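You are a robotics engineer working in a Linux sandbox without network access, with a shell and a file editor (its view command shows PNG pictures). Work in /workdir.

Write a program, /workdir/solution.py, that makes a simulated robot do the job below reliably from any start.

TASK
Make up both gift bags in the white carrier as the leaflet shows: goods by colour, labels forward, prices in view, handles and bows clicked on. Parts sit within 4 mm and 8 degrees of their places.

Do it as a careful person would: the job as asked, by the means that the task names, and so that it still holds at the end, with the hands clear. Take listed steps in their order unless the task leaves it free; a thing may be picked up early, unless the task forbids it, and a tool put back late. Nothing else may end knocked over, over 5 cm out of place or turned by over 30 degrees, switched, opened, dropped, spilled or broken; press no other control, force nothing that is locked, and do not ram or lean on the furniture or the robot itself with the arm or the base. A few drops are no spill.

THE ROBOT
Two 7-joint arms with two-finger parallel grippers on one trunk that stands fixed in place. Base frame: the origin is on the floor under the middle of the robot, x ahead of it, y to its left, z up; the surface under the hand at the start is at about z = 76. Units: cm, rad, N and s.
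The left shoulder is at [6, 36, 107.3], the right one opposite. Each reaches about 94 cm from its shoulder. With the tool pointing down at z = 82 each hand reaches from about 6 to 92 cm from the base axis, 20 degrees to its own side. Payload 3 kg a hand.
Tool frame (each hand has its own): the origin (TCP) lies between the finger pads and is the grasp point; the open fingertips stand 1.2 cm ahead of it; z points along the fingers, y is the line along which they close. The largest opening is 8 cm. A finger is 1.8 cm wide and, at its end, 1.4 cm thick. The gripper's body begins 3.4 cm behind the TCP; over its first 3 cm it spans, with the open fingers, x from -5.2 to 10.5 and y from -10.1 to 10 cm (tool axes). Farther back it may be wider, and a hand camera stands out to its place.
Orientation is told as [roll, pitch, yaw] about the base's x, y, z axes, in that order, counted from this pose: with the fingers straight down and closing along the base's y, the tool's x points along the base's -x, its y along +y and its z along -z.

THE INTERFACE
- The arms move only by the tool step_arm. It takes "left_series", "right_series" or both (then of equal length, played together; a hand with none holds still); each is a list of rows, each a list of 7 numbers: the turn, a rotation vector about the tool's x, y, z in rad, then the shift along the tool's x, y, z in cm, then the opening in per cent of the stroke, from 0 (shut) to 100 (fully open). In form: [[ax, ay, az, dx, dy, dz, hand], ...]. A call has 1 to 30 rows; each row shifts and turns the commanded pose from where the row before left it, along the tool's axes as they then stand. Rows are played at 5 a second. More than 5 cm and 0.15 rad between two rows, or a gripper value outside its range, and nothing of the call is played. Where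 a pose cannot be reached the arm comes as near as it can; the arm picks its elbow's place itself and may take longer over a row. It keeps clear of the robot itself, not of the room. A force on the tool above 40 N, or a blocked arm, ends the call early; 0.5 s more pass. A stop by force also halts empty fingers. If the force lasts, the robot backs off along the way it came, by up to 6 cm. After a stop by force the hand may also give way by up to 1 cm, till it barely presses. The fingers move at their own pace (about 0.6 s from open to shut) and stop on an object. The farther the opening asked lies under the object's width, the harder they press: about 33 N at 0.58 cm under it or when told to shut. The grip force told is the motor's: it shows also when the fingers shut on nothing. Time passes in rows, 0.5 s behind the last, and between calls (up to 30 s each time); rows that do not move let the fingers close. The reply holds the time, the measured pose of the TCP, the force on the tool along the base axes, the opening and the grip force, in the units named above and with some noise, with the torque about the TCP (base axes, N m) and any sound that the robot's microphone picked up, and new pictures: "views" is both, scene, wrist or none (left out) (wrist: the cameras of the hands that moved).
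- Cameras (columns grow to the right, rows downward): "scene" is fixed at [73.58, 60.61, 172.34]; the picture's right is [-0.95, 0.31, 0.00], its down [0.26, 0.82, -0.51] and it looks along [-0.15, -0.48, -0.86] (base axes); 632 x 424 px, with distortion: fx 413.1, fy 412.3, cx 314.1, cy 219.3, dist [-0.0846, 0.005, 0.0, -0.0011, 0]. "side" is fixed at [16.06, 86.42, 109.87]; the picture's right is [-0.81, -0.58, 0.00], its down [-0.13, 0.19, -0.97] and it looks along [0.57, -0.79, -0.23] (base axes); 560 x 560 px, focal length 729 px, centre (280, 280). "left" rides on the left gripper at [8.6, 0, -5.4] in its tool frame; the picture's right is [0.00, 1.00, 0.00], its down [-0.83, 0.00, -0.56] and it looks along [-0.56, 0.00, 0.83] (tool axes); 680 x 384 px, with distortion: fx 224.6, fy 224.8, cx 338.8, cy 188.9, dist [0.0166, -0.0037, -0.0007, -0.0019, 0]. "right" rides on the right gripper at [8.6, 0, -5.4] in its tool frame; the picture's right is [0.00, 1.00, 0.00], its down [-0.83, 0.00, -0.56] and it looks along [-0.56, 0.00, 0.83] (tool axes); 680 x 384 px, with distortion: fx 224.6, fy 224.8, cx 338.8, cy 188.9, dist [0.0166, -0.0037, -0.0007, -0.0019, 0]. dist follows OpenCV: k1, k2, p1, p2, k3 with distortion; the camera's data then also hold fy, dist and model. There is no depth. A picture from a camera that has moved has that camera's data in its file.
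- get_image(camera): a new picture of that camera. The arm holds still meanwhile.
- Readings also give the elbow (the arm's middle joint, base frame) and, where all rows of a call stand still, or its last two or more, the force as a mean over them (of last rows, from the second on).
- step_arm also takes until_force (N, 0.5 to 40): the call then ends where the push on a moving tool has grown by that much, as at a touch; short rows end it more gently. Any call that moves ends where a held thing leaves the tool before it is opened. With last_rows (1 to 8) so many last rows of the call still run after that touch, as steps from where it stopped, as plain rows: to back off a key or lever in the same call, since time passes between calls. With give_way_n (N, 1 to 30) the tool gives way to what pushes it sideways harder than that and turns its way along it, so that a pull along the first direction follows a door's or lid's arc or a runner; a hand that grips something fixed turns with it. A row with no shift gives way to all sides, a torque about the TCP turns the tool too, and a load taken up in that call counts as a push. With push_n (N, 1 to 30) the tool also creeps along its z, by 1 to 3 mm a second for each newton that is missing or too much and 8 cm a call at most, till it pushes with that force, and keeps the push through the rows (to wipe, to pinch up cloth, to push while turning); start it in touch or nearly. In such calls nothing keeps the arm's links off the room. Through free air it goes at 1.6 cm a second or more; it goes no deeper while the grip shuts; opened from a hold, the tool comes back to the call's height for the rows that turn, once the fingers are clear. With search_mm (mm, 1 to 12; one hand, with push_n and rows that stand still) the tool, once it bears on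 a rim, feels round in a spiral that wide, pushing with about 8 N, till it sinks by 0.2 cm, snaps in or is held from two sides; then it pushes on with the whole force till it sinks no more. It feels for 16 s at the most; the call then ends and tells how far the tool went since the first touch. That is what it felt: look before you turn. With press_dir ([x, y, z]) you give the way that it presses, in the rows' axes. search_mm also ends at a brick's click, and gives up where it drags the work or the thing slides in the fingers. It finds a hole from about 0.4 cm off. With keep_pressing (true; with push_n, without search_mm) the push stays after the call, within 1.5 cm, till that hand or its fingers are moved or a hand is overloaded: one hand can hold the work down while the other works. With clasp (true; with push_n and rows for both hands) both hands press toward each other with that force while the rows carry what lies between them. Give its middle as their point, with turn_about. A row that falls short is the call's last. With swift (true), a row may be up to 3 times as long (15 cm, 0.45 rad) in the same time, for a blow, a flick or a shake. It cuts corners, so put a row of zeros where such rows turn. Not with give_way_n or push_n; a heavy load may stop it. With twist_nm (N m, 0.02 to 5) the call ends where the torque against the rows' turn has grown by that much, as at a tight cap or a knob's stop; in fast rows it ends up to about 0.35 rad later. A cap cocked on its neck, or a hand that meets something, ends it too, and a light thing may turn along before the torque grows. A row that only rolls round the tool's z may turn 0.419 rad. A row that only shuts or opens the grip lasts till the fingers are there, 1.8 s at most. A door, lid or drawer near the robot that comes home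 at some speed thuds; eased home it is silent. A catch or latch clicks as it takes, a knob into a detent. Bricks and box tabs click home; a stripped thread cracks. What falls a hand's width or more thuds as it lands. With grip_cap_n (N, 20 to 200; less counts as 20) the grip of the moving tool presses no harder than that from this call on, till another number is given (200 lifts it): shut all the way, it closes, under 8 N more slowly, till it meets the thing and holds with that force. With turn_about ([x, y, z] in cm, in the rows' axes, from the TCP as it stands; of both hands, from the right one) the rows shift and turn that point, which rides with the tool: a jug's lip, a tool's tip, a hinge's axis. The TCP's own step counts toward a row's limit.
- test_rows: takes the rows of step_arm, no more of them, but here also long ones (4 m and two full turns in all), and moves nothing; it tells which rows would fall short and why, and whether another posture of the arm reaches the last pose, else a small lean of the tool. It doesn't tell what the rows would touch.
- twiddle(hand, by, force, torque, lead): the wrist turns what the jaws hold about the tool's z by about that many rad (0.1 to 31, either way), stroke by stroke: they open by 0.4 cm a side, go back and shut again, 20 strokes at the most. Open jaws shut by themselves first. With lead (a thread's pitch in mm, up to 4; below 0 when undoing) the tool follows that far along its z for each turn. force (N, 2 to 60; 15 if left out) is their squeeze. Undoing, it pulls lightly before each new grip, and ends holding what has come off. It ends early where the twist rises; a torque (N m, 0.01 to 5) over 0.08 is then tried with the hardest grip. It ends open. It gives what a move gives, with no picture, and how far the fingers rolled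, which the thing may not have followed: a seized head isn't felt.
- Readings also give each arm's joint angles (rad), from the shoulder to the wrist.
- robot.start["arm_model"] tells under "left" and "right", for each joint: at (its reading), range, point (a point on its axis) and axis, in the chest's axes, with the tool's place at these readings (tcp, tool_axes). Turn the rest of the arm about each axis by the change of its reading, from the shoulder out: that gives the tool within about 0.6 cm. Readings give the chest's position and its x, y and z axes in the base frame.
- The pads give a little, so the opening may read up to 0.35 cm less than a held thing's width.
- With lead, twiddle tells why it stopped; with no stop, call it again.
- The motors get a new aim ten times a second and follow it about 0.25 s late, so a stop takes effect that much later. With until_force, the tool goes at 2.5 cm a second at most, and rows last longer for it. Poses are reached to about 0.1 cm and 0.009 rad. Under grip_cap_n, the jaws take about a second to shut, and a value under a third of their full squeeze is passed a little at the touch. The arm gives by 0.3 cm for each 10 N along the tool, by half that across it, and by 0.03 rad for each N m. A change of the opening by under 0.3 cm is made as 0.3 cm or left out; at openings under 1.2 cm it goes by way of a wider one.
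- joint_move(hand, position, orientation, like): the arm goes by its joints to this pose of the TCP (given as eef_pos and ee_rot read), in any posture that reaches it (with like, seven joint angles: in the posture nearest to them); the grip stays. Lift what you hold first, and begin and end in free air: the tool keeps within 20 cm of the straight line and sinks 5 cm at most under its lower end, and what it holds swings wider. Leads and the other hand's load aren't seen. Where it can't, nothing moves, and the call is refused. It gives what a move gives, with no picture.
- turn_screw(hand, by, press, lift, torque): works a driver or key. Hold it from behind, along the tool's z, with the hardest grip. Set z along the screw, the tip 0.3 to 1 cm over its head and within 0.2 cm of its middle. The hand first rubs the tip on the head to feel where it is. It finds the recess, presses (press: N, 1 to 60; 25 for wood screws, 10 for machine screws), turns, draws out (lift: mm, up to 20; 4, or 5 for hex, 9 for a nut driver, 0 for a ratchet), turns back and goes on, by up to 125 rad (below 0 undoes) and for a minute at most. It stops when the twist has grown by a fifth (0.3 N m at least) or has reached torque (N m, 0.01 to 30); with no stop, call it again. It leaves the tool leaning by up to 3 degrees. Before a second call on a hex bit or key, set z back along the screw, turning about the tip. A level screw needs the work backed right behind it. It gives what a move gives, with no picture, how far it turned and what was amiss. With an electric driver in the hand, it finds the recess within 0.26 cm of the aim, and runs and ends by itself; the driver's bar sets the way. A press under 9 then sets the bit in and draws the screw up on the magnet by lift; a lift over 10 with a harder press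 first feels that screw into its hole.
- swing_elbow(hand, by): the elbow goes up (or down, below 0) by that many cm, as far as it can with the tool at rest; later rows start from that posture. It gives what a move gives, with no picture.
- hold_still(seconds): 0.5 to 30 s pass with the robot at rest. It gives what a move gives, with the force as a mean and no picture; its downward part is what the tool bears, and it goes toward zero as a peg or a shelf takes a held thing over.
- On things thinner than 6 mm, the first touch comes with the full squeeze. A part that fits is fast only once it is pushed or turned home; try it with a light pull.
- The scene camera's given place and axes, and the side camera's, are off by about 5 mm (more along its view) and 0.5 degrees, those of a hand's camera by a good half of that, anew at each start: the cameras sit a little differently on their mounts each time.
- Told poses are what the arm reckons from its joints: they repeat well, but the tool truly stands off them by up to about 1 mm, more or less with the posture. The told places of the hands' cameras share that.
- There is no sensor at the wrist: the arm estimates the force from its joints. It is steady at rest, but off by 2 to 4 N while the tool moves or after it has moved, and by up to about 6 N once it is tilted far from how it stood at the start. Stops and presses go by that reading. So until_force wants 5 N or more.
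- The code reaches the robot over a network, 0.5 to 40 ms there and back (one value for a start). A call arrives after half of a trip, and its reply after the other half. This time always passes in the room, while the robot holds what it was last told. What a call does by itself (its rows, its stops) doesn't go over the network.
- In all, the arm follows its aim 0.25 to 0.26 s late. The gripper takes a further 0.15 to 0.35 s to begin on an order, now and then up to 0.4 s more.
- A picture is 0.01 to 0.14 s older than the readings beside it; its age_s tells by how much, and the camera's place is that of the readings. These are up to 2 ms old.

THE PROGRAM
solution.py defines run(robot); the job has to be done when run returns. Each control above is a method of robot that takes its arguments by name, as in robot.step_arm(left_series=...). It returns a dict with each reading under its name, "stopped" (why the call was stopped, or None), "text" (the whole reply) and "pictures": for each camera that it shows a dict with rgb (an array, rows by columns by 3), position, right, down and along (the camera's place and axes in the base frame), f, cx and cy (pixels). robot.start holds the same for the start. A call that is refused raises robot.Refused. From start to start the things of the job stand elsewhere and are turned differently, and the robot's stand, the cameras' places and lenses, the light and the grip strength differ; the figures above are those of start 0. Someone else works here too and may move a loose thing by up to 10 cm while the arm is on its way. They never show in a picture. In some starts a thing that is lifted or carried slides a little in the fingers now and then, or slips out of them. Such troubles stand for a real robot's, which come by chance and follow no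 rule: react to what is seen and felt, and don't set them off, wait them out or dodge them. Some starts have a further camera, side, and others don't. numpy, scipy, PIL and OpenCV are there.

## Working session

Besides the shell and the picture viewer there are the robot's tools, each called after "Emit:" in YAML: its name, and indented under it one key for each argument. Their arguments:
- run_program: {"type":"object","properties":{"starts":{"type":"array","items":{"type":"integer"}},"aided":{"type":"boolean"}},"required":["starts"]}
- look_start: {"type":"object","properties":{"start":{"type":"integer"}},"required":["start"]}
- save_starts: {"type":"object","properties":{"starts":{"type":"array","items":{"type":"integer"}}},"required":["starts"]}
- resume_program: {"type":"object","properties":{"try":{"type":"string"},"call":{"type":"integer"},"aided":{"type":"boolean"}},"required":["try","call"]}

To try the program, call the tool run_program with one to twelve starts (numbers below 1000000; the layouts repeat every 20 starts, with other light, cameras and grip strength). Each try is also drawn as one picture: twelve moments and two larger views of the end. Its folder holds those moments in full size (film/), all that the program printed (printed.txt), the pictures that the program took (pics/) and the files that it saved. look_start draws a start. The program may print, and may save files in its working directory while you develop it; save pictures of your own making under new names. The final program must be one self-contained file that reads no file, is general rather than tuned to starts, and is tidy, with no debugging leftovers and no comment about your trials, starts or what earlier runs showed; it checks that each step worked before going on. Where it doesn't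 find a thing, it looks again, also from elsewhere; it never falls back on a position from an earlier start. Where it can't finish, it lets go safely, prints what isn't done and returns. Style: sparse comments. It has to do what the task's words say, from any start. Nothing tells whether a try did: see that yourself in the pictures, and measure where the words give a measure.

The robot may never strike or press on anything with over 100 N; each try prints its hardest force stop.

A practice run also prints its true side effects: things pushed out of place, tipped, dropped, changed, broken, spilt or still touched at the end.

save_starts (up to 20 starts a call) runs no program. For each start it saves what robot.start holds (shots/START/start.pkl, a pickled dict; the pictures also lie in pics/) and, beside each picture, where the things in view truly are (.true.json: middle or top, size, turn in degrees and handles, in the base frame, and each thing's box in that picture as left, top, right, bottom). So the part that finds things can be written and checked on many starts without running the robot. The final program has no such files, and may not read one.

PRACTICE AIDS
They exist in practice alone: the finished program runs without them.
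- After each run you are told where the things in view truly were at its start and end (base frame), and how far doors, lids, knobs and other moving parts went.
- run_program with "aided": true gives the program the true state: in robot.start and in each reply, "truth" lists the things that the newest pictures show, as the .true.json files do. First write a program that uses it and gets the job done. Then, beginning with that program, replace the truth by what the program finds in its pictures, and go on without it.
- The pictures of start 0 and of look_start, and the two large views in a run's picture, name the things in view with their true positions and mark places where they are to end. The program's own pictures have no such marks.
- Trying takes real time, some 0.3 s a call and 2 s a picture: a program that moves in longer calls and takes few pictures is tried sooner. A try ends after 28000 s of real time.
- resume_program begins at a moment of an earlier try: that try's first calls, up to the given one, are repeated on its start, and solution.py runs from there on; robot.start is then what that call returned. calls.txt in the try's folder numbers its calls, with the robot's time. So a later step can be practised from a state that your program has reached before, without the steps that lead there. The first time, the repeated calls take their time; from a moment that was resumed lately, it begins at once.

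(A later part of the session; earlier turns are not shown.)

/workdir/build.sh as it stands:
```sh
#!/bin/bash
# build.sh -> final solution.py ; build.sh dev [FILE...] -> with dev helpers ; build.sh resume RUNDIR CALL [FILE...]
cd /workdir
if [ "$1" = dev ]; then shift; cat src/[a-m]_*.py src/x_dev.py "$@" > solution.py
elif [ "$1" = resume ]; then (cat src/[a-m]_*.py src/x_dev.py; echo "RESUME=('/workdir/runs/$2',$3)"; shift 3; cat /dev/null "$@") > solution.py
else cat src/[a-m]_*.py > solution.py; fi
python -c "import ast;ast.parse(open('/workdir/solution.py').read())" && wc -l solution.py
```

```bash
cd /workdir && cat src/d_sight.py src/e_calib.py src/f_find.py
```

```text
# ---------------------------------------------------------------- pictures

def ramp(x, low, high):
    return np.clip((x - low) / (high - low), 0, 1)


def tint(rgb, colour):
    """How surely white-balanced pixels have this colour, from 0 to 1."""
    r, g, b = np.moveaxis(np.log(np.maximum(rgb, 0) + 0.03), -1, 0)
    if colour == "purple":
        return ramp(b - g, 0.08, 0.3) * ramp(b - r, -0.15, 0.0)
    return ramp(r - b, 0.55, 1.0) * ramp(g - b, 0.05, 0.2) * ramp(r - g, 0.2, 0.35)


def sample(image, pixels):
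    flat = pixels.reshape(-1, pixels.shape[-2], 2).astype(np.float32)
    values = cv2.remap(image, flat, None, cv2.INTER_LINEAR, borderMode=cv2.BORDER_REPLICATE)
    return values.reshape(pixels.shape[:-1] + image.shape[2:])


class Lens:
    """What is learnt about one hand camera: how it truly sits, and what white looks like to it."""

    def __init__(self):
        self.fix, self.white = np.eye(4), np.array([200, 180, 160], np.float32)


class View:
    """An undistorted picture, with the bodies (shape, frame) of the robot that stood in the way."""

    def __init__(self, picture, lens, screens):
        self.K = np.array([[picture["f"], 0, picture["cx"]], [0, picture.get("fy", picture["f"]), picture["cy"]], [0, 0, 1]])
        self.size = np.array(picture["rgb"].shape[1::-1])
        maps = cv2.initUndistortRectifyMap(self.K, np.array(picture.get("dist", np.zeros(5))), None, self.K,
                                           tuple(self.size), cv2.CV_32FC1)
        self.raw = cv2.remap(picture["rgb"], *maps, cv2.INTER_CUBIC, borderMode=cv2.BORDER_REPLICATE)
        U, _, V = np.linalg.svd(np.array([picture["right"], picture["down"], picture["along"]]).T)
        self.told, self.lens, self.screens = frame(picture["position"], U @ V), lens, screens

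    @property
    def pose(self):
        return self.told @ self.lens.fix

    @property
    def rgb(self):
        return self.raw / self.lens.white

    @property
    def pale(self):
        return np.minimum.reduce(cv2.split(self.rgb))

    def project(self, points):
        local = apply(inv(self.pose), points)
        return local[..., :2] / np.maximum(local[..., 2:], 1e-3) * np.diag(self.K)[:2] + self.K[:2, 2]

    def rays(self, pixels):
        return unit(np.concatenate([(pixels - self.K[:2, 2]) / np.diag(self.K)[:2], np.ones_like(pixels[..., :1])], -1))

    def shows(self, points, bodies=(), grow=0.15):
        pixels = self.project(points)
        shown = ((pixels > 4) & (pixels < self.size - (5, 26))).all(1)
        for shape, T in (*self.screens, *bodies):
            if shown.any():
                shown[shown] = ~shape.hides(T, self.pose[:3, 3], points[shown], grow)
        return shown


# ---------------------------------------------------------------- fitting shapes to pictures

def outline(shape, T, eye):
    """The edges of a shape that show from the eye: points, tangents, inward hints, looks, and which bound it."""
    e = shape.edges
    toward = apply(inv(T), eye) - e[:, :3]
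    one, other = (toward * e[:, 6:9]).sum(1) > 0, (toward * e[:, 9:12]).sum(1) > 0
    bend = (e[:, 6:9] * e[:, 9:12]).sum(1)
    keep = (one != other) | (one & other & ((bend < 0.5) | (bend > 0.99995)))
    keep[keep] = ~shape.hides(T, eye, apply(T, e[keep, :3]), -0.03)
    e, R = e[keep], T[:3, :3].T
    return apply(T, e[:, :3]), e[:, 3:6] @ R, -(e[:, 6:9] + e[:, 9:12]) @ R, e[:, 12], (one != other)[keep]


def edge_cues(thing, T, view, bodies, reach):
    """For each edge point in view: the picture's normal there, and where and how strongly edges lie along it."""
    points, tangents, inward, looks, bounding = outline(thing.shape, T, view.pose[:3, 3])
    pixels = view.project(points)
    along = view.project(points + 0.01 * tangents) - pixels
    keep = view.shows(points, bodies) & (np.linalg.norm(along, axis=1) > 1e-4 * view.K[0, 0] / 3)
    if keep.sum() < 3:
        return None
    points, pixels, along, looks, bounding = points[keep], pixels[keep], unit(along[keep]), looks[keep], bounding[keep]
    normals = along[:, ::-1] * (1, -1)
    inward = view.project(points + 0.01 * inward[keep]) - pixels
    normals *= np.where((normals * inward).sum(1, keepdims=True) > 0, -1, 1)
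    steps = np.arange(-reach - 3, reach + 4.0)
    grid, rgb = pixels[:, None] + steps[:, None] * normals[:, None], view.rgb
    profile = sum(sample(rgb, grid + k * along[:, None]) for k in (-1.5, 0, 1.5)) / 3
    slope = np.linalg.norm(profile[:, 3:-1] - profile[:, 1:-3], axis=2)
    before, here, after = slope[:, :-2], slope[:, 1:-1], slope[:, 2:]
    peak = (here > before) & (here >= after)
    offsets = steps[3:-3] + 0.5 * (after - before) / np.maximum(2 * here - before - after, 1e-6) * peak
    contrast = here / (profile[:, 3:-3].mean(2) + 0.25)
    weights = peak * contrast ** 2 / (contrast ** 2 + 0.08 ** 2)
    if thing.colour and (looks == TINT).any():
        own = tint(profile, thing.colour)
        inside, outside = own[:, 1:-5], own[:, 6:]
        gate = np.where(bounding[:, None], inside * (1 - 0.7 * outside), np.minimum(inside, outside) * 0.6)
        weights *= np.where(looks[:, None] == TINT, gate, 0.6)
    return points, pixels, normals, offsets, weights


def adjoint(T, centre):
    """Maps a small motion in the frame T to one in world axes about the centre."""
    R, A = T[:3, :3], np.zeros((6, 6))
    A[:3, :3], A[3:, 3:], A[:3, 3:] = R, R, np.cross(T[:3, 3] - centre, R.T).T
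    return A


class Belief:
    """A frame that a thing is tied to, and how far (cm, degrees) it may be off along and about that frame's axes."""

    def __init__(self, thing, anchor, spread, start=None):
        self.thing, self.anchor, self.spread = thing, anchor, np.array(spread) * ([1] * 3 + [np.pi / 180] * 3)
        self.prior = self.pose = thing.pose if start is None else start
        self.score = self.support = 0.0


def fit(beliefs, views, others=(), reach=12, play=0.04):
    """Moves the beliefs, and each camera a little, till the things' edges and prints meet those in the views."""
    centre, n = beliefs[0].thing.middle, len(beliefs)
    about = lambda x: shift(*centre) @ twist(x) @ shift(*-centre)
    drift = np.zeros((len(views), 6))
    for blur in [b for b in (reach / 2.5, reach / 6) if b > 1.5] + [1.2]:
        cues = []
        for i, belief in enumerate(beliefs):
            bodies = [(t.shape, t.pose) for t in others] + [(b.thing.shape, b.pose) for b in beliefs if b is not belief]
            for j, view in enumerate(views):
                T = about(-drift[j]) @ belief.pose
                for cue in (edge_cues(belief.thing, T, view, bodies, int(2.5 * blur + 1)),
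                            *(p.cues(T, view, bodies, 2.5 * blur + 1) for p in belief.thing.prints)):
                    if cue is not None:
                        cues.append((i, j, apply(inv(T), cue[0]), *cue[1:]))
        for sigma in blur * np.array([1, 1, 0.85, 0.7, 0.6, 0.5]):
            H, g, tally = np.zeros((6 * (n + len(views)),) * 2), np.zeros(6 * (n + len(views))), np.zeros((n, 2))
            for i, j, local, pixels, normals, offsets, weights in cues:
                view, points = views[j], apply(about(-drift[j]) @ beliefs[i].pose, local)
                now, C = view.project(points), view.pose
                miss = offsets - ((now - pixels) * normals).sum(1, keepdims=True)
                odds = weights * np.exp(-0.5 * (miss / sigma) ** 2)
                total = odds.sum(1)
                trust, miss = total / (total + 0.1), (odds * miss).sum(1) / (total + 1e-9)
                pull = np.c_[normals * view.K[0, 0], -(normals * (now - view.K[:2, 2])).sum(1)] @ C[:3, :3].T
                pull /= ((points - C[:3, 3]) @ C[:3, 2])[:, None]
                J = np.c_[pull, np.cross(points - centre, pull)]
                w = trust * min(1, 120 / len(points)) / (0.7 + 0.3 * sigma) ** 2
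                rows = np.r_[6 * i:6 * i + 6, 6 * (n + j):6 * (n + j) + 6]
                J = np.c_[J, -J]
                H[np.ix_(rows, rows)] += J.T @ (J * w[:, None])
                g[rows] += J.T @ (w * miss)
                tally[i] += np.minimum(total / 0.25, 1).sum(), len(points)
            ties = [(b.anchor, b.spread, shift(*-centre) @ b.pose @ inv(b.prior) @ shift(*centre)) for b in beliefs]
            ties += [(v.pose, np.array([play] * 3 + [0.001] * 3), twist(x)) for v, x in zip(views, drift)]
            for k, (anchor, spread, gone) in enumerate(ties):
                W = np.linalg.inv(adjoint(anchor, centre)) / spread[:, None]
                H[6 * k:6 * k + 6, 6 * k:6 * k + 6] += W.T @ W
                g[6 * k:6 * k + 6] -= W.T @ W @ np.r_[gone[:3, 3], rotvec(gone)]
            step = np.linalg.solve(H, g).reshape(-1, 6)
            drift += step[n:]
            for belief, x, (met, seen) in zip(beliefs, step, tally):
                belief.pose, belief.score, belief.support = about(x) @ belief.pose, met / max(seen, 10), met
    return drift


# ---------------------------------------------------------------- calibrating a hand camera on the scene itself

def features(view):
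    grey = cv2.createCLAHE(2, (6, 4)).apply(cv2.cvtColor(view.raw, cv2.COLOR_RGB2GRAY))
    keys, marks = cv2.SIFT_create(1200, contrastThreshold=0.02, enable_precise_upscale=True).detectAndCompute(grey, None)
    if len(keys) < 10:
        return np.zeros((0, 3)), np.zeros((0, 128))
    rays = view.rays(np.array([k.pt for k in keys]))
    free = view.shows(apply(view.pose, 60 * rays), grow=0.3)
    return rays[free], np.sqrt(marks / marks.sum(1, keepdims=True))[free]


def skew(A, B, a, b):
    """By how many pixels paired rays of two cameras miss each other."""
    a, b = np.einsum("nij,nj->ni", A[:, :3, :3], a), np.einsum("nij,nj->ni", B[:, :3, :3], b)
    base = unit(B[:, :3, 3] - A[:, :3, 3])
    across, other = np.cross(base, a), np.cross(base, b)
    return 224 * (across * b).sum(1) / np.sqrt((across ** 2).sum(1) + (other ** 2).sum(1) + 1e-6)


def calibrate(arms, views):
    """Finds how the cameras sit on the hands, and their white, from views of the resting scene."""
    found, told = [features(v) for v in views], np.array([v.told for v in views])
    which, pairs = np.array([int(v.lens is arms[1].lens) for v in views]), []
    for i, j in itertools.combinations(range(len(views)), 2):
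        if min(len(found[i][0]), len(found[j][0])) < 10 or apart(told[i], told[j])[0] < 2:
            continue
        alike = found[i][1] @ found[j][1].T
        best, gaps = alike.argmax(1), np.sqrt(np.maximum(2 - 2 * np.partition(alike, -2, 1)[:, -2:], 0))
        sure = np.nonzero((gaps[:, 1] < 0.8 * gaps[:, 0]) & (alike.argmax(0)[best] == np.arange(len(best))))[0]
        a, b = found[i][0][sure], found[j][0][best[sure]]
        near = np.abs(skew(told[[i] * len(a)], told[[j] * len(a)], a, b)) < 8
        if near.sum() >= 8 and near.mean() > 0.4:
            pairs.append(np.c_[np.tile((i, j), (near.sum(), 1)), a[near], b[near]])
    pairs = np.vstack(pairs)
    first, second, spread = pairs[:, 0].astype(int), pairs[:, 1].astype(int), np.tile([0.3] * 3 + [0.005] * 3, 2)

    def misses(x):
        cameras = told @ np.array([twist(x[:6]), twist(x[6:])])[which]
        return np.r_[skew(cameras[first], cameras[second], pairs[:, 2:5], pairs[:, 5:]), 0.3 * x / spread]

    x = np.zeros(12)
    for scale in (2, 0.4):
        x = least_squares(misses, x, loss="cauchy", f_scale=scale, x_scale=spread).x
    cloth = np.array([(a, b, TABLE) for a in range(60, 90) for b in range(-50, 50, 2)], float)
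    for arm, fix in zip(arms, x.reshape(2, 6)):
        arm.lens.fix = twist(fix)
        colours = np.vstack([sample(v.raw, v.project(cloth)[None])[0][v.shows(cloth)] for v in views if v.lens is arm.lens])
        level = colours.min(1)
        arm.lens.white = np.median(colours[level >= np.percentile(level, 65)], 0).astype(np.float32)


# ---------------------------------------------------------------- finding things anywhere on the table

AREA = np.array([(46, -64, TABLE + 0.2), (100, 64, TABLE + 21)])
VOXEL = 0.4
UPRIGHT, TUMBLED = (1, 1, 0.4, 0.3, 0.3, 10), (1, 1, 0.6, 10, 10, 10)


def on_plane(view, image, origin, across, down, size):
    """The picture laid out on a grid of points, with zero for those that the camera can't see."""
    H = view.K @ inv(view.pose)[:3] @ np.array([(*across, 0), (*down, 0), (*origin, 1)]).T
    laid = cv2.warpPerspective(image, H, size, flags=cv2.INTER_LINEAR | cv2.WARP_INVERSE_MAP)
    if H[2, 2] + min(0, H[2, 0] * size[0]) + min(0, H[2, 1] * size[1]) < 0:
        laid[H[2, 0] * np.arange(size[0]) + H[2, 1] * np.arange(size[1])[:, None] + H[2, 2] < 0] = 0
    return laid


def best_views(thing, pose, views, count=8):
    """The views that show most of a thing."""
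    points = apply(pose, thing.shape.corners[::max(1, len(thing.shape.corners) // 12)])
    worth = np.array([v.shows(points).mean() / apart(v.pose, frame(points.mean(0)))[0] for v in views])
    return [views[i] for i in np.argsort(-worth)[:count] if worth[i] > 0]


def refined(thing, pose, views, others, spread, reach=10):
    """The belief that a guessed pose leads to."""
    trial = Thing(thing.kind, thing.colour, pose)
    belief = Belief(trial, frame(trial.middle), spread)
    near = [t for t in others if np.linalg.norm(t.middle - trial.middle) < t.shape.radius + 22]
    views = best_views(thing, pose, views)
    if views:
        fit([belief], views, near, reach)
    return belief


def find_printed(thing, views, others):
    """The most likely belief about an upright thing whose flat print faces the robot."""
    level, yaws, step = {"leaflet": (TABLE, range(-18, 19, 6), 1.5), "carrier": (TABLE, range(-19, 20, 2), 0.5),
                         "flag": (TABLE + 0.8, range(-24, 25, 12), 0.5)}[thing.kind]
    own = thing.prints[0]
    small = cv2.resize(own.image, None, fx=0.5, fy=0.5, interpolation=cv2.INTER_AREA)
    m, span = own.MARGIN, int(62 / own.step / 2)
    corner = own.points[m:m + 2, m:m + 2].mean((0, 1))
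    across, down = 2 * (own.points[m, m + 1] - own.points[m, m]), 2 * (own.points[m + 1, m] - own.points[m, m])
    size = small.shape[1] + 2 * span, small.shape[0] + 2
    frames = [upright(x, 0, level, yaw - 90) for yaw in yaws for x in np.arange(50, 98, step)]
    scores = np.zeros((len(frames), 2 * span + 1))
    for view in views:
        image = cv2.GaussianBlur(view.pale, (0, 0), 1)
        for score, T in zip(scores, frames):
            if apply(inv(T), view.pose[:3, 3])[1] < corner[1] - 4:
                laid = on_plane(view, image, apply(T, corner - span * across - down), T[:3, :3] @ across, T[:3, :3] @ down, size)
                score += np.maximum(cv2.matchTemplate(laid, small, cv2.TM_CCOEFF_NORMED).max(0), 0) ** 4
    best = zip(*np.unravel_index(np.argsort(-scores, None)[:2000], scores.shape))
    poses = [frames[i] @ frame((j - span) * across) for i, j in best]
    poses = [T for T in poses if all(apart(T, t.pose)[0] > 2.5 for t in others if t.kind == thing.kind)]
    spread = (1, 1, 0.1, 0.3, 3 if thing.kind == "flag" else 0.3, 6)
    beliefs = [refined(thing, T, views, others, spread) for T in distinct(poses, (0, 0, 0), 3, 2.5)]
    for belief in beliefs:
        belief.score = sum(own.likeness(belief.pose, v) for v in views) / np.linalg.norm(stripes(own.image, 11))
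    return max(beliefs, key=lambda b: b.score, default=None)


def covered(view, bodies):
    mask = np.zeros(view.size[::-1], np.uint8)
    mask[-26:] = 1
    for shape, T in bodies:
        for solid in shape.solids:
            corners = apply(T, solid.corners)
            if solid.look != CLEAR and apply(inv(view.pose), corners)[:, 2].min() > 0.5:
                cv2.fillConvexPoly(mask, cv2.convexHull(view.project(corners).round().astype(np.int32)), 1)
    return cv2.dilate(mask, np.ones((5, 5)))


def occupancy(colour, views, others):
    """For each voxel over the table that no other thing fills, the share of the views in which it has this colour."""
    nx, ny, nz = ((AREA[1] - AREA[0]) / VOXEL).astype(int)
    sums = np.zeros((nz, nx, ny, 2), np.float32)
    for view in views:
        rgb = view.rgb
        own, rival = (cv2.dilate(tint(rgb, c), np.ones((2, 2))) for c in sorted(COLOURS, key=colour.__ne__))
        free = 1 - covered(view, [*view.screens, *((t.shape, t.pose) for t in others if t.colour)])
        image = np.dstack([own * free, (1 - 0.7 * rival) * free]).astype(np.float32)
        for k in range(nz):
            sums[k] += on_plane(view, image, AREA[0] + k * VOXEL * EZ, VOXEL * EY, VOXEL * EX, (ny, nx))
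    volume = np.moveaxis(sums[..., 0] / (sums[..., 1] + 0.6), 0, -1)
    cells = np.argwhere(volume > 0.15)
    for other in others:
        local = apply(inv(other.pose), AREA[0] + VOXEL * cells)
        near = np.nonzero(((local > other.shape.low - 0.4) & (local < other.shape.high + 0.4)).all(1))[0]
        volume[tuple(cells[near[other.shape.gap(local[near]) < (0.3 if other.colour else 0)]].T)] = 0
    return volume


@lru_cache(None)
def rests(kind):
    """The ways a part can stand, and those it can lie: its frames on a support."""
    lying = {"tote": [], "bow": [turn(EY, roll) @ turn(EX, tilt) @ turn(EZ, face) for roll in (-20, 0, 20)
                                 for tilt in (60, 82, 104) for face in (0, 180)]}.get(kind, [turn(EX, 90)])
    yaws = range(0, 360, {"tote": 6, "handle": 6}.get(kind, 15))
    return [[turn(EZ, yaw) @ shift(0, 0, -apply(tilt, SHAPES[kind].corners)[:, 2].min()) @ tilt for tilt in tilts for yaw in yaws]
            for tilts in ([np.eye(4)], lying) if tilts]


@lru_cache(None)
def probes(kind):
    """Points that must have the part's colour, the first being its anchor, and points round it that should not."""
    shape, random = SHAPES[kind], np.random.default_rng(0)
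    tinted = Shape([s for s in shape.solids if s.look == TINT])
    anchor, lowest = {"handle": ((0, 0, 16.1), 4), "tote": ((0, -5.2, 9.1), 8),
                      "gel": ((0, 0, 15.4), 10.5)}.get(kind, ((0, 0, 4.5), -1))
    points = random.uniform((*shape.low[:2] - 2, lowest), shape.high + 2, (30000, 3))
    gap = tinted.gap(points)
    return np.vstack([anchor, points[(gap > -0.4) & (gap < -0.05)][:120]]), points[(gap > 0.4) & (gap < 1)][:120]


def guesses(kind, frames, volume, anyhow=False):
    """Poses, sorted by how well the part fills a patch of its colour and no more; at the frames' heights, or anyhow."""
    core, shell = probes(kind)
    pad, poses, scores = 55, [], []
    wide = np.ascontiguousarray(np.pad(volume ** 2, pad))
    strides, wide = np.array(wide.strides) // wide.itemsize, wide.ravel()
    spots = [np.argwhere(layer > 0.45) for layer in np.moveaxis(volume, 2, 0)]
    fullest = np.c_[np.unravel_index(np.argsort(-volume, None)[:2500], volume.shape)]
    for T in frames:
        anchor = apply(T, core[0])
        inner, outer = (np.round((apply(T, p) - anchor) / VOXEL).astype(int) @ strides for p in (core, shell))
        heights = anchor[2] + np.array([0, 0.4, 0.8] + [-0.4, 1.3] * (kind == "bow")) - (AREA[0, 2] - TABLE)
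        cells = fullest if anyhow else np.vstack([np.c_[spots[k], np.full(len(spots[k]), k)]
                                                  for k in np.unique(np.round(heights / VOXEL).astype(int))])
        at = (cells + pad) @ strides
        for count, kept in ((16, 300), (None, 2 if anyhow else 12)):
            score = wide[at[:, None] + inner[:count]].mean(1) - 0.5 * wide[at[:, None] + outer[:count]].mean(1)
            order = np.argsort(-score)[:kept]
            cells, at, score = cells[order], at[order], score[order]
        poses += [moved(T, AREA[0] + VOXEL * cell - anchor) for cell in cells]
        scores += list(score)
    return [poses[i] for i in np.argsort(scores)[::-1]]


def distinct(poses, middle, count, far, wide=180):
    """The first poses that differ from each other by a distance or an angle."""
    poses, kept = np.array(poses).reshape(-1, 4, 4), []
    while len(poses) and len(kept) < count:
        kept.append(poses[0])
        away = np.linalg.norm((poses - poses[0]) @ np.r_[middle, 1], axis=1)
        poses = poses[(away > far) | (np.einsum("nij,ij->n", poses[:, :3, :3], poses[0, :3, :3]) < 1 + 2 * np.cos(np.radians(wide)))]
    return kept


def tumbled(kind, volume):
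    """Likely poses of a part that has fallen and may lean on anything, the best first."""
    (core, shell), random, found = probes(kind), np.random.default_rng(0), []
    turns = [frame((0, 0, 0), R) for R in Rotation.random(3000, random_state=0).as_matrix()]
    points, weights = np.vstack([core, shell]) - core[0], np.r_[[1 / len(core)] * len(core), [-0.5 / len(shell)] * len(shell)]
    for T in distinct(guesses(kind, turns, volume, True), core[0], 30, 1.5, 20):
        R, place = T[:3, :3], apply(T, core[0])
        for size in (1, 0.8, 0.6, 0.45, 0.3, 0.2):
            steps = np.vstack([np.zeros(6), random.normal(size=(120, 6)) * size])
            Rs, places = Rotation.from_rotvec(0.12 * steps[:, 3:]).as_matrix() @ R, place + 0.3 * steps[:, :3]
            cells = (Rs @ points.T + places[..., None] - AREA[0][:, None]) / VOXEL
            scores = map_coordinates(volume, cells.swapaxes(0, 1), order=1) ** 2 @ weights
            R, place = Rs[scores.argmax()], places[scores.argmax()]
        found.append((scores.max(), frame(place - R @ core[0], R)))
    return [T for _, T in sorted(found, key=lambda f: -f[0]) if apply(T, SHAPES[kind].corners)[:, 2].min() > TABLE - 1.2]


def find_tinted(thing, views, others, fallen):
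    """The most likely belief about a coloured part, wherever it stands or lies."""
    volume, middle = occupancy(thing.colour, views, others), thing.shape.middle
    families = [guesses(thing.kind, frames, volume) for frames in rests(thing.kind)]
    odd = distinct(tumbled(thing.kind, volume), middle, 6, 1.5, 15) if fallen else []
    refine = lambda poses: [refined(thing, T, views, others, spread_for(thing, T)) for T in poses]
    firsts = (8, 1.5, 15) if thing.kind == "tote" else (3, 2.5)
    best = max(refine(odd + [T for poses in families for T in distinct(poses, middle, *firsts)]),
               key=lambda b: (b.support > 40, b.score + 0.2 * (standing(b.pose) and thing.kind != "bow")), default=None)
    if best and thing.kind == "bow":
        near = [[T for T in poses if np.linalg.norm(apply(T - best.pose, middle)) < 2] for poses in families]
        best = max([best] + refine(distinct(near[0], middle, 2, 9, 25) + distinct(near[1], middle, 12, 9, 25)), key=lambda b: b.score)
    for angle in {"bow": (180, 180), "tote": (180,), "gel": (90, 45, -45)}.get(thing.kind, ()) if best else ():
        best = max([best] + refine([best.pose @ turn(EZ, angle)]), key=lambda b: b.score)
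    return best


def standing(pose):
    return pose[2, 2] > 0.98


def spread_for(thing, pose):
    return UPRIGHT if standing(pose) and thing.kind != "bow" else TUMBLED


def greenness(rgb):
    r, g, b = np.moveaxis(np.log(np.maximum(rgb, 0) + 0.03), -1, 0)
    return ramp(g - r, 0.03, 0.15) * ramp(g - b, 0.1, 0.3)


def face_evidence(thing, pose, views, bodies):
    """How well the views bear out which way a part faces."""
    if thing.kind == "pouf":
        leaf = apply(pose, LEAF)
        return sum(greenness(sample(v.rgb, v.project(leaf)[None])[0]) @ v.shows(leaf, bodies) for v in views) / 2
    return sum(p.likeness(pose, v, bodies, 4) for v in views for p in thing.prints)


def orient(thing, views, others):
    """Turns a bottle or pouf about its own axis to where its label or leaf shows, if it does."""
    views, bodies = best_views(thing, thing.pose, views, 6), [(t.shape, t.pose) for t in others if t.colour]
    if thing.kind == "pouf":
        turns = [turn(EZ, a) @ shift(0, 0, 4.5) @ turn(EY, b) @ shift(0, 0, -4.5) for a in (0, 180)
                 for b in ((0,) if standing(thing.pose) else (0, 180))]
    else:
        turns = [turn(EZ, a) for a in range(0, 360, 6)]
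    evidence = np.array([face_evidence(thing, thing.pose @ T, views, bodies) for T in turns])
    thing.faced = evidence.max() > 2
    if thing.faced:
        thing.put(thing.pose @ turns[evidence.argmax()])


SURE = {"leaflet": 0.8, "carrier": 0.6, "flag": 0.4, "tote": 0.35, "gel": 0.27, "mist": 0.3, "pouf": 0.62, "handle": 0.4, "bow": 0.42}


def find(thing, views, others, margin=0.0, fallen=False):
    """Searches the whole table for a thing; tells whether it was found."""
    belief = find_tinted(thing, views, others, fallen) if thing.colour else find_printed(thing, views, others)
    if belief is None or belief.score < SURE[thing.kind] + margin or belief.support < 40:
        return False
    thing.put(belief.pose)
    thing.adrift = False
    if thing.kind == "mist" and not standing(thing.pose):
        thing.put(thing.pose @ turn(EZ, heading(thing.pose[2, :2]) - 90))
        thing.faced = False
    elif thing.kind in ("gel", "mist", "pouf"):
        orient(thing, views, others)
        thing.put(refined(thing, thing.pose, views, others, spread_for(thing, thing.pose), 6).pose)
    if standing(thing.pose) and thing.pose[0, 1] * {"handle": 1, "mist": -(not thing.faced)}.get(thing.kind, 0) < 0:
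        thing.put(thing.pose @ turn(EZ, 180))
    return True


def find_stand(kind, held, slots, views, others):
    """The board that things stand in, from where they are and where its slots lie."""
    stand = Thing(kind)
    poses = [upright(*t.pose[:2, 3], TABLE, heading(t.pose[:3, 0])) @ inv(slot) for t in held for slot in slots]
    best = max((refined(stand, T, views, others, (1, 1, 0.1, 0.3, 0.3, 4), 12) for T in poses), key=lambda b: b.score, default=None)
    stand.pose = best.pose if best and best.score > 0.5 else None
    return stand


def colours_shown(leaflet, views):
    """The colours of the left and the right bag in the leaflet's first panel."""
    patch = [[(u + du, 0, 20 + dv) for du in (-1, 0, 1) for dv in (-1, 0, 1)] for u in (-16.5, -10.7)]
    points = apply(leaflet.pose @ turn(EX, -14), patch).reshape(-1, 3)
    lead = 0
    for view in views:
        rgb = sample(view.rgb, view.project(points)[None])[0]
        lead += ((tint(rgb, COLOURS[0]) - tint(rgb, COLOURS[1])) * view.shows(points)) @ np.repeat((1, -1), 9)
    return COLOURS if lead >= 0 else COLOURS[::-1]
```

```bash
cd /workdir && ./build.sh dev && cp -r src tmp/src_025 && df -h /workdir | tail -1 && du -sh runs
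```

```text
2421 solution.py
/dev/vda        252G  8.2G   74G  11% /
6.3G	runs
```

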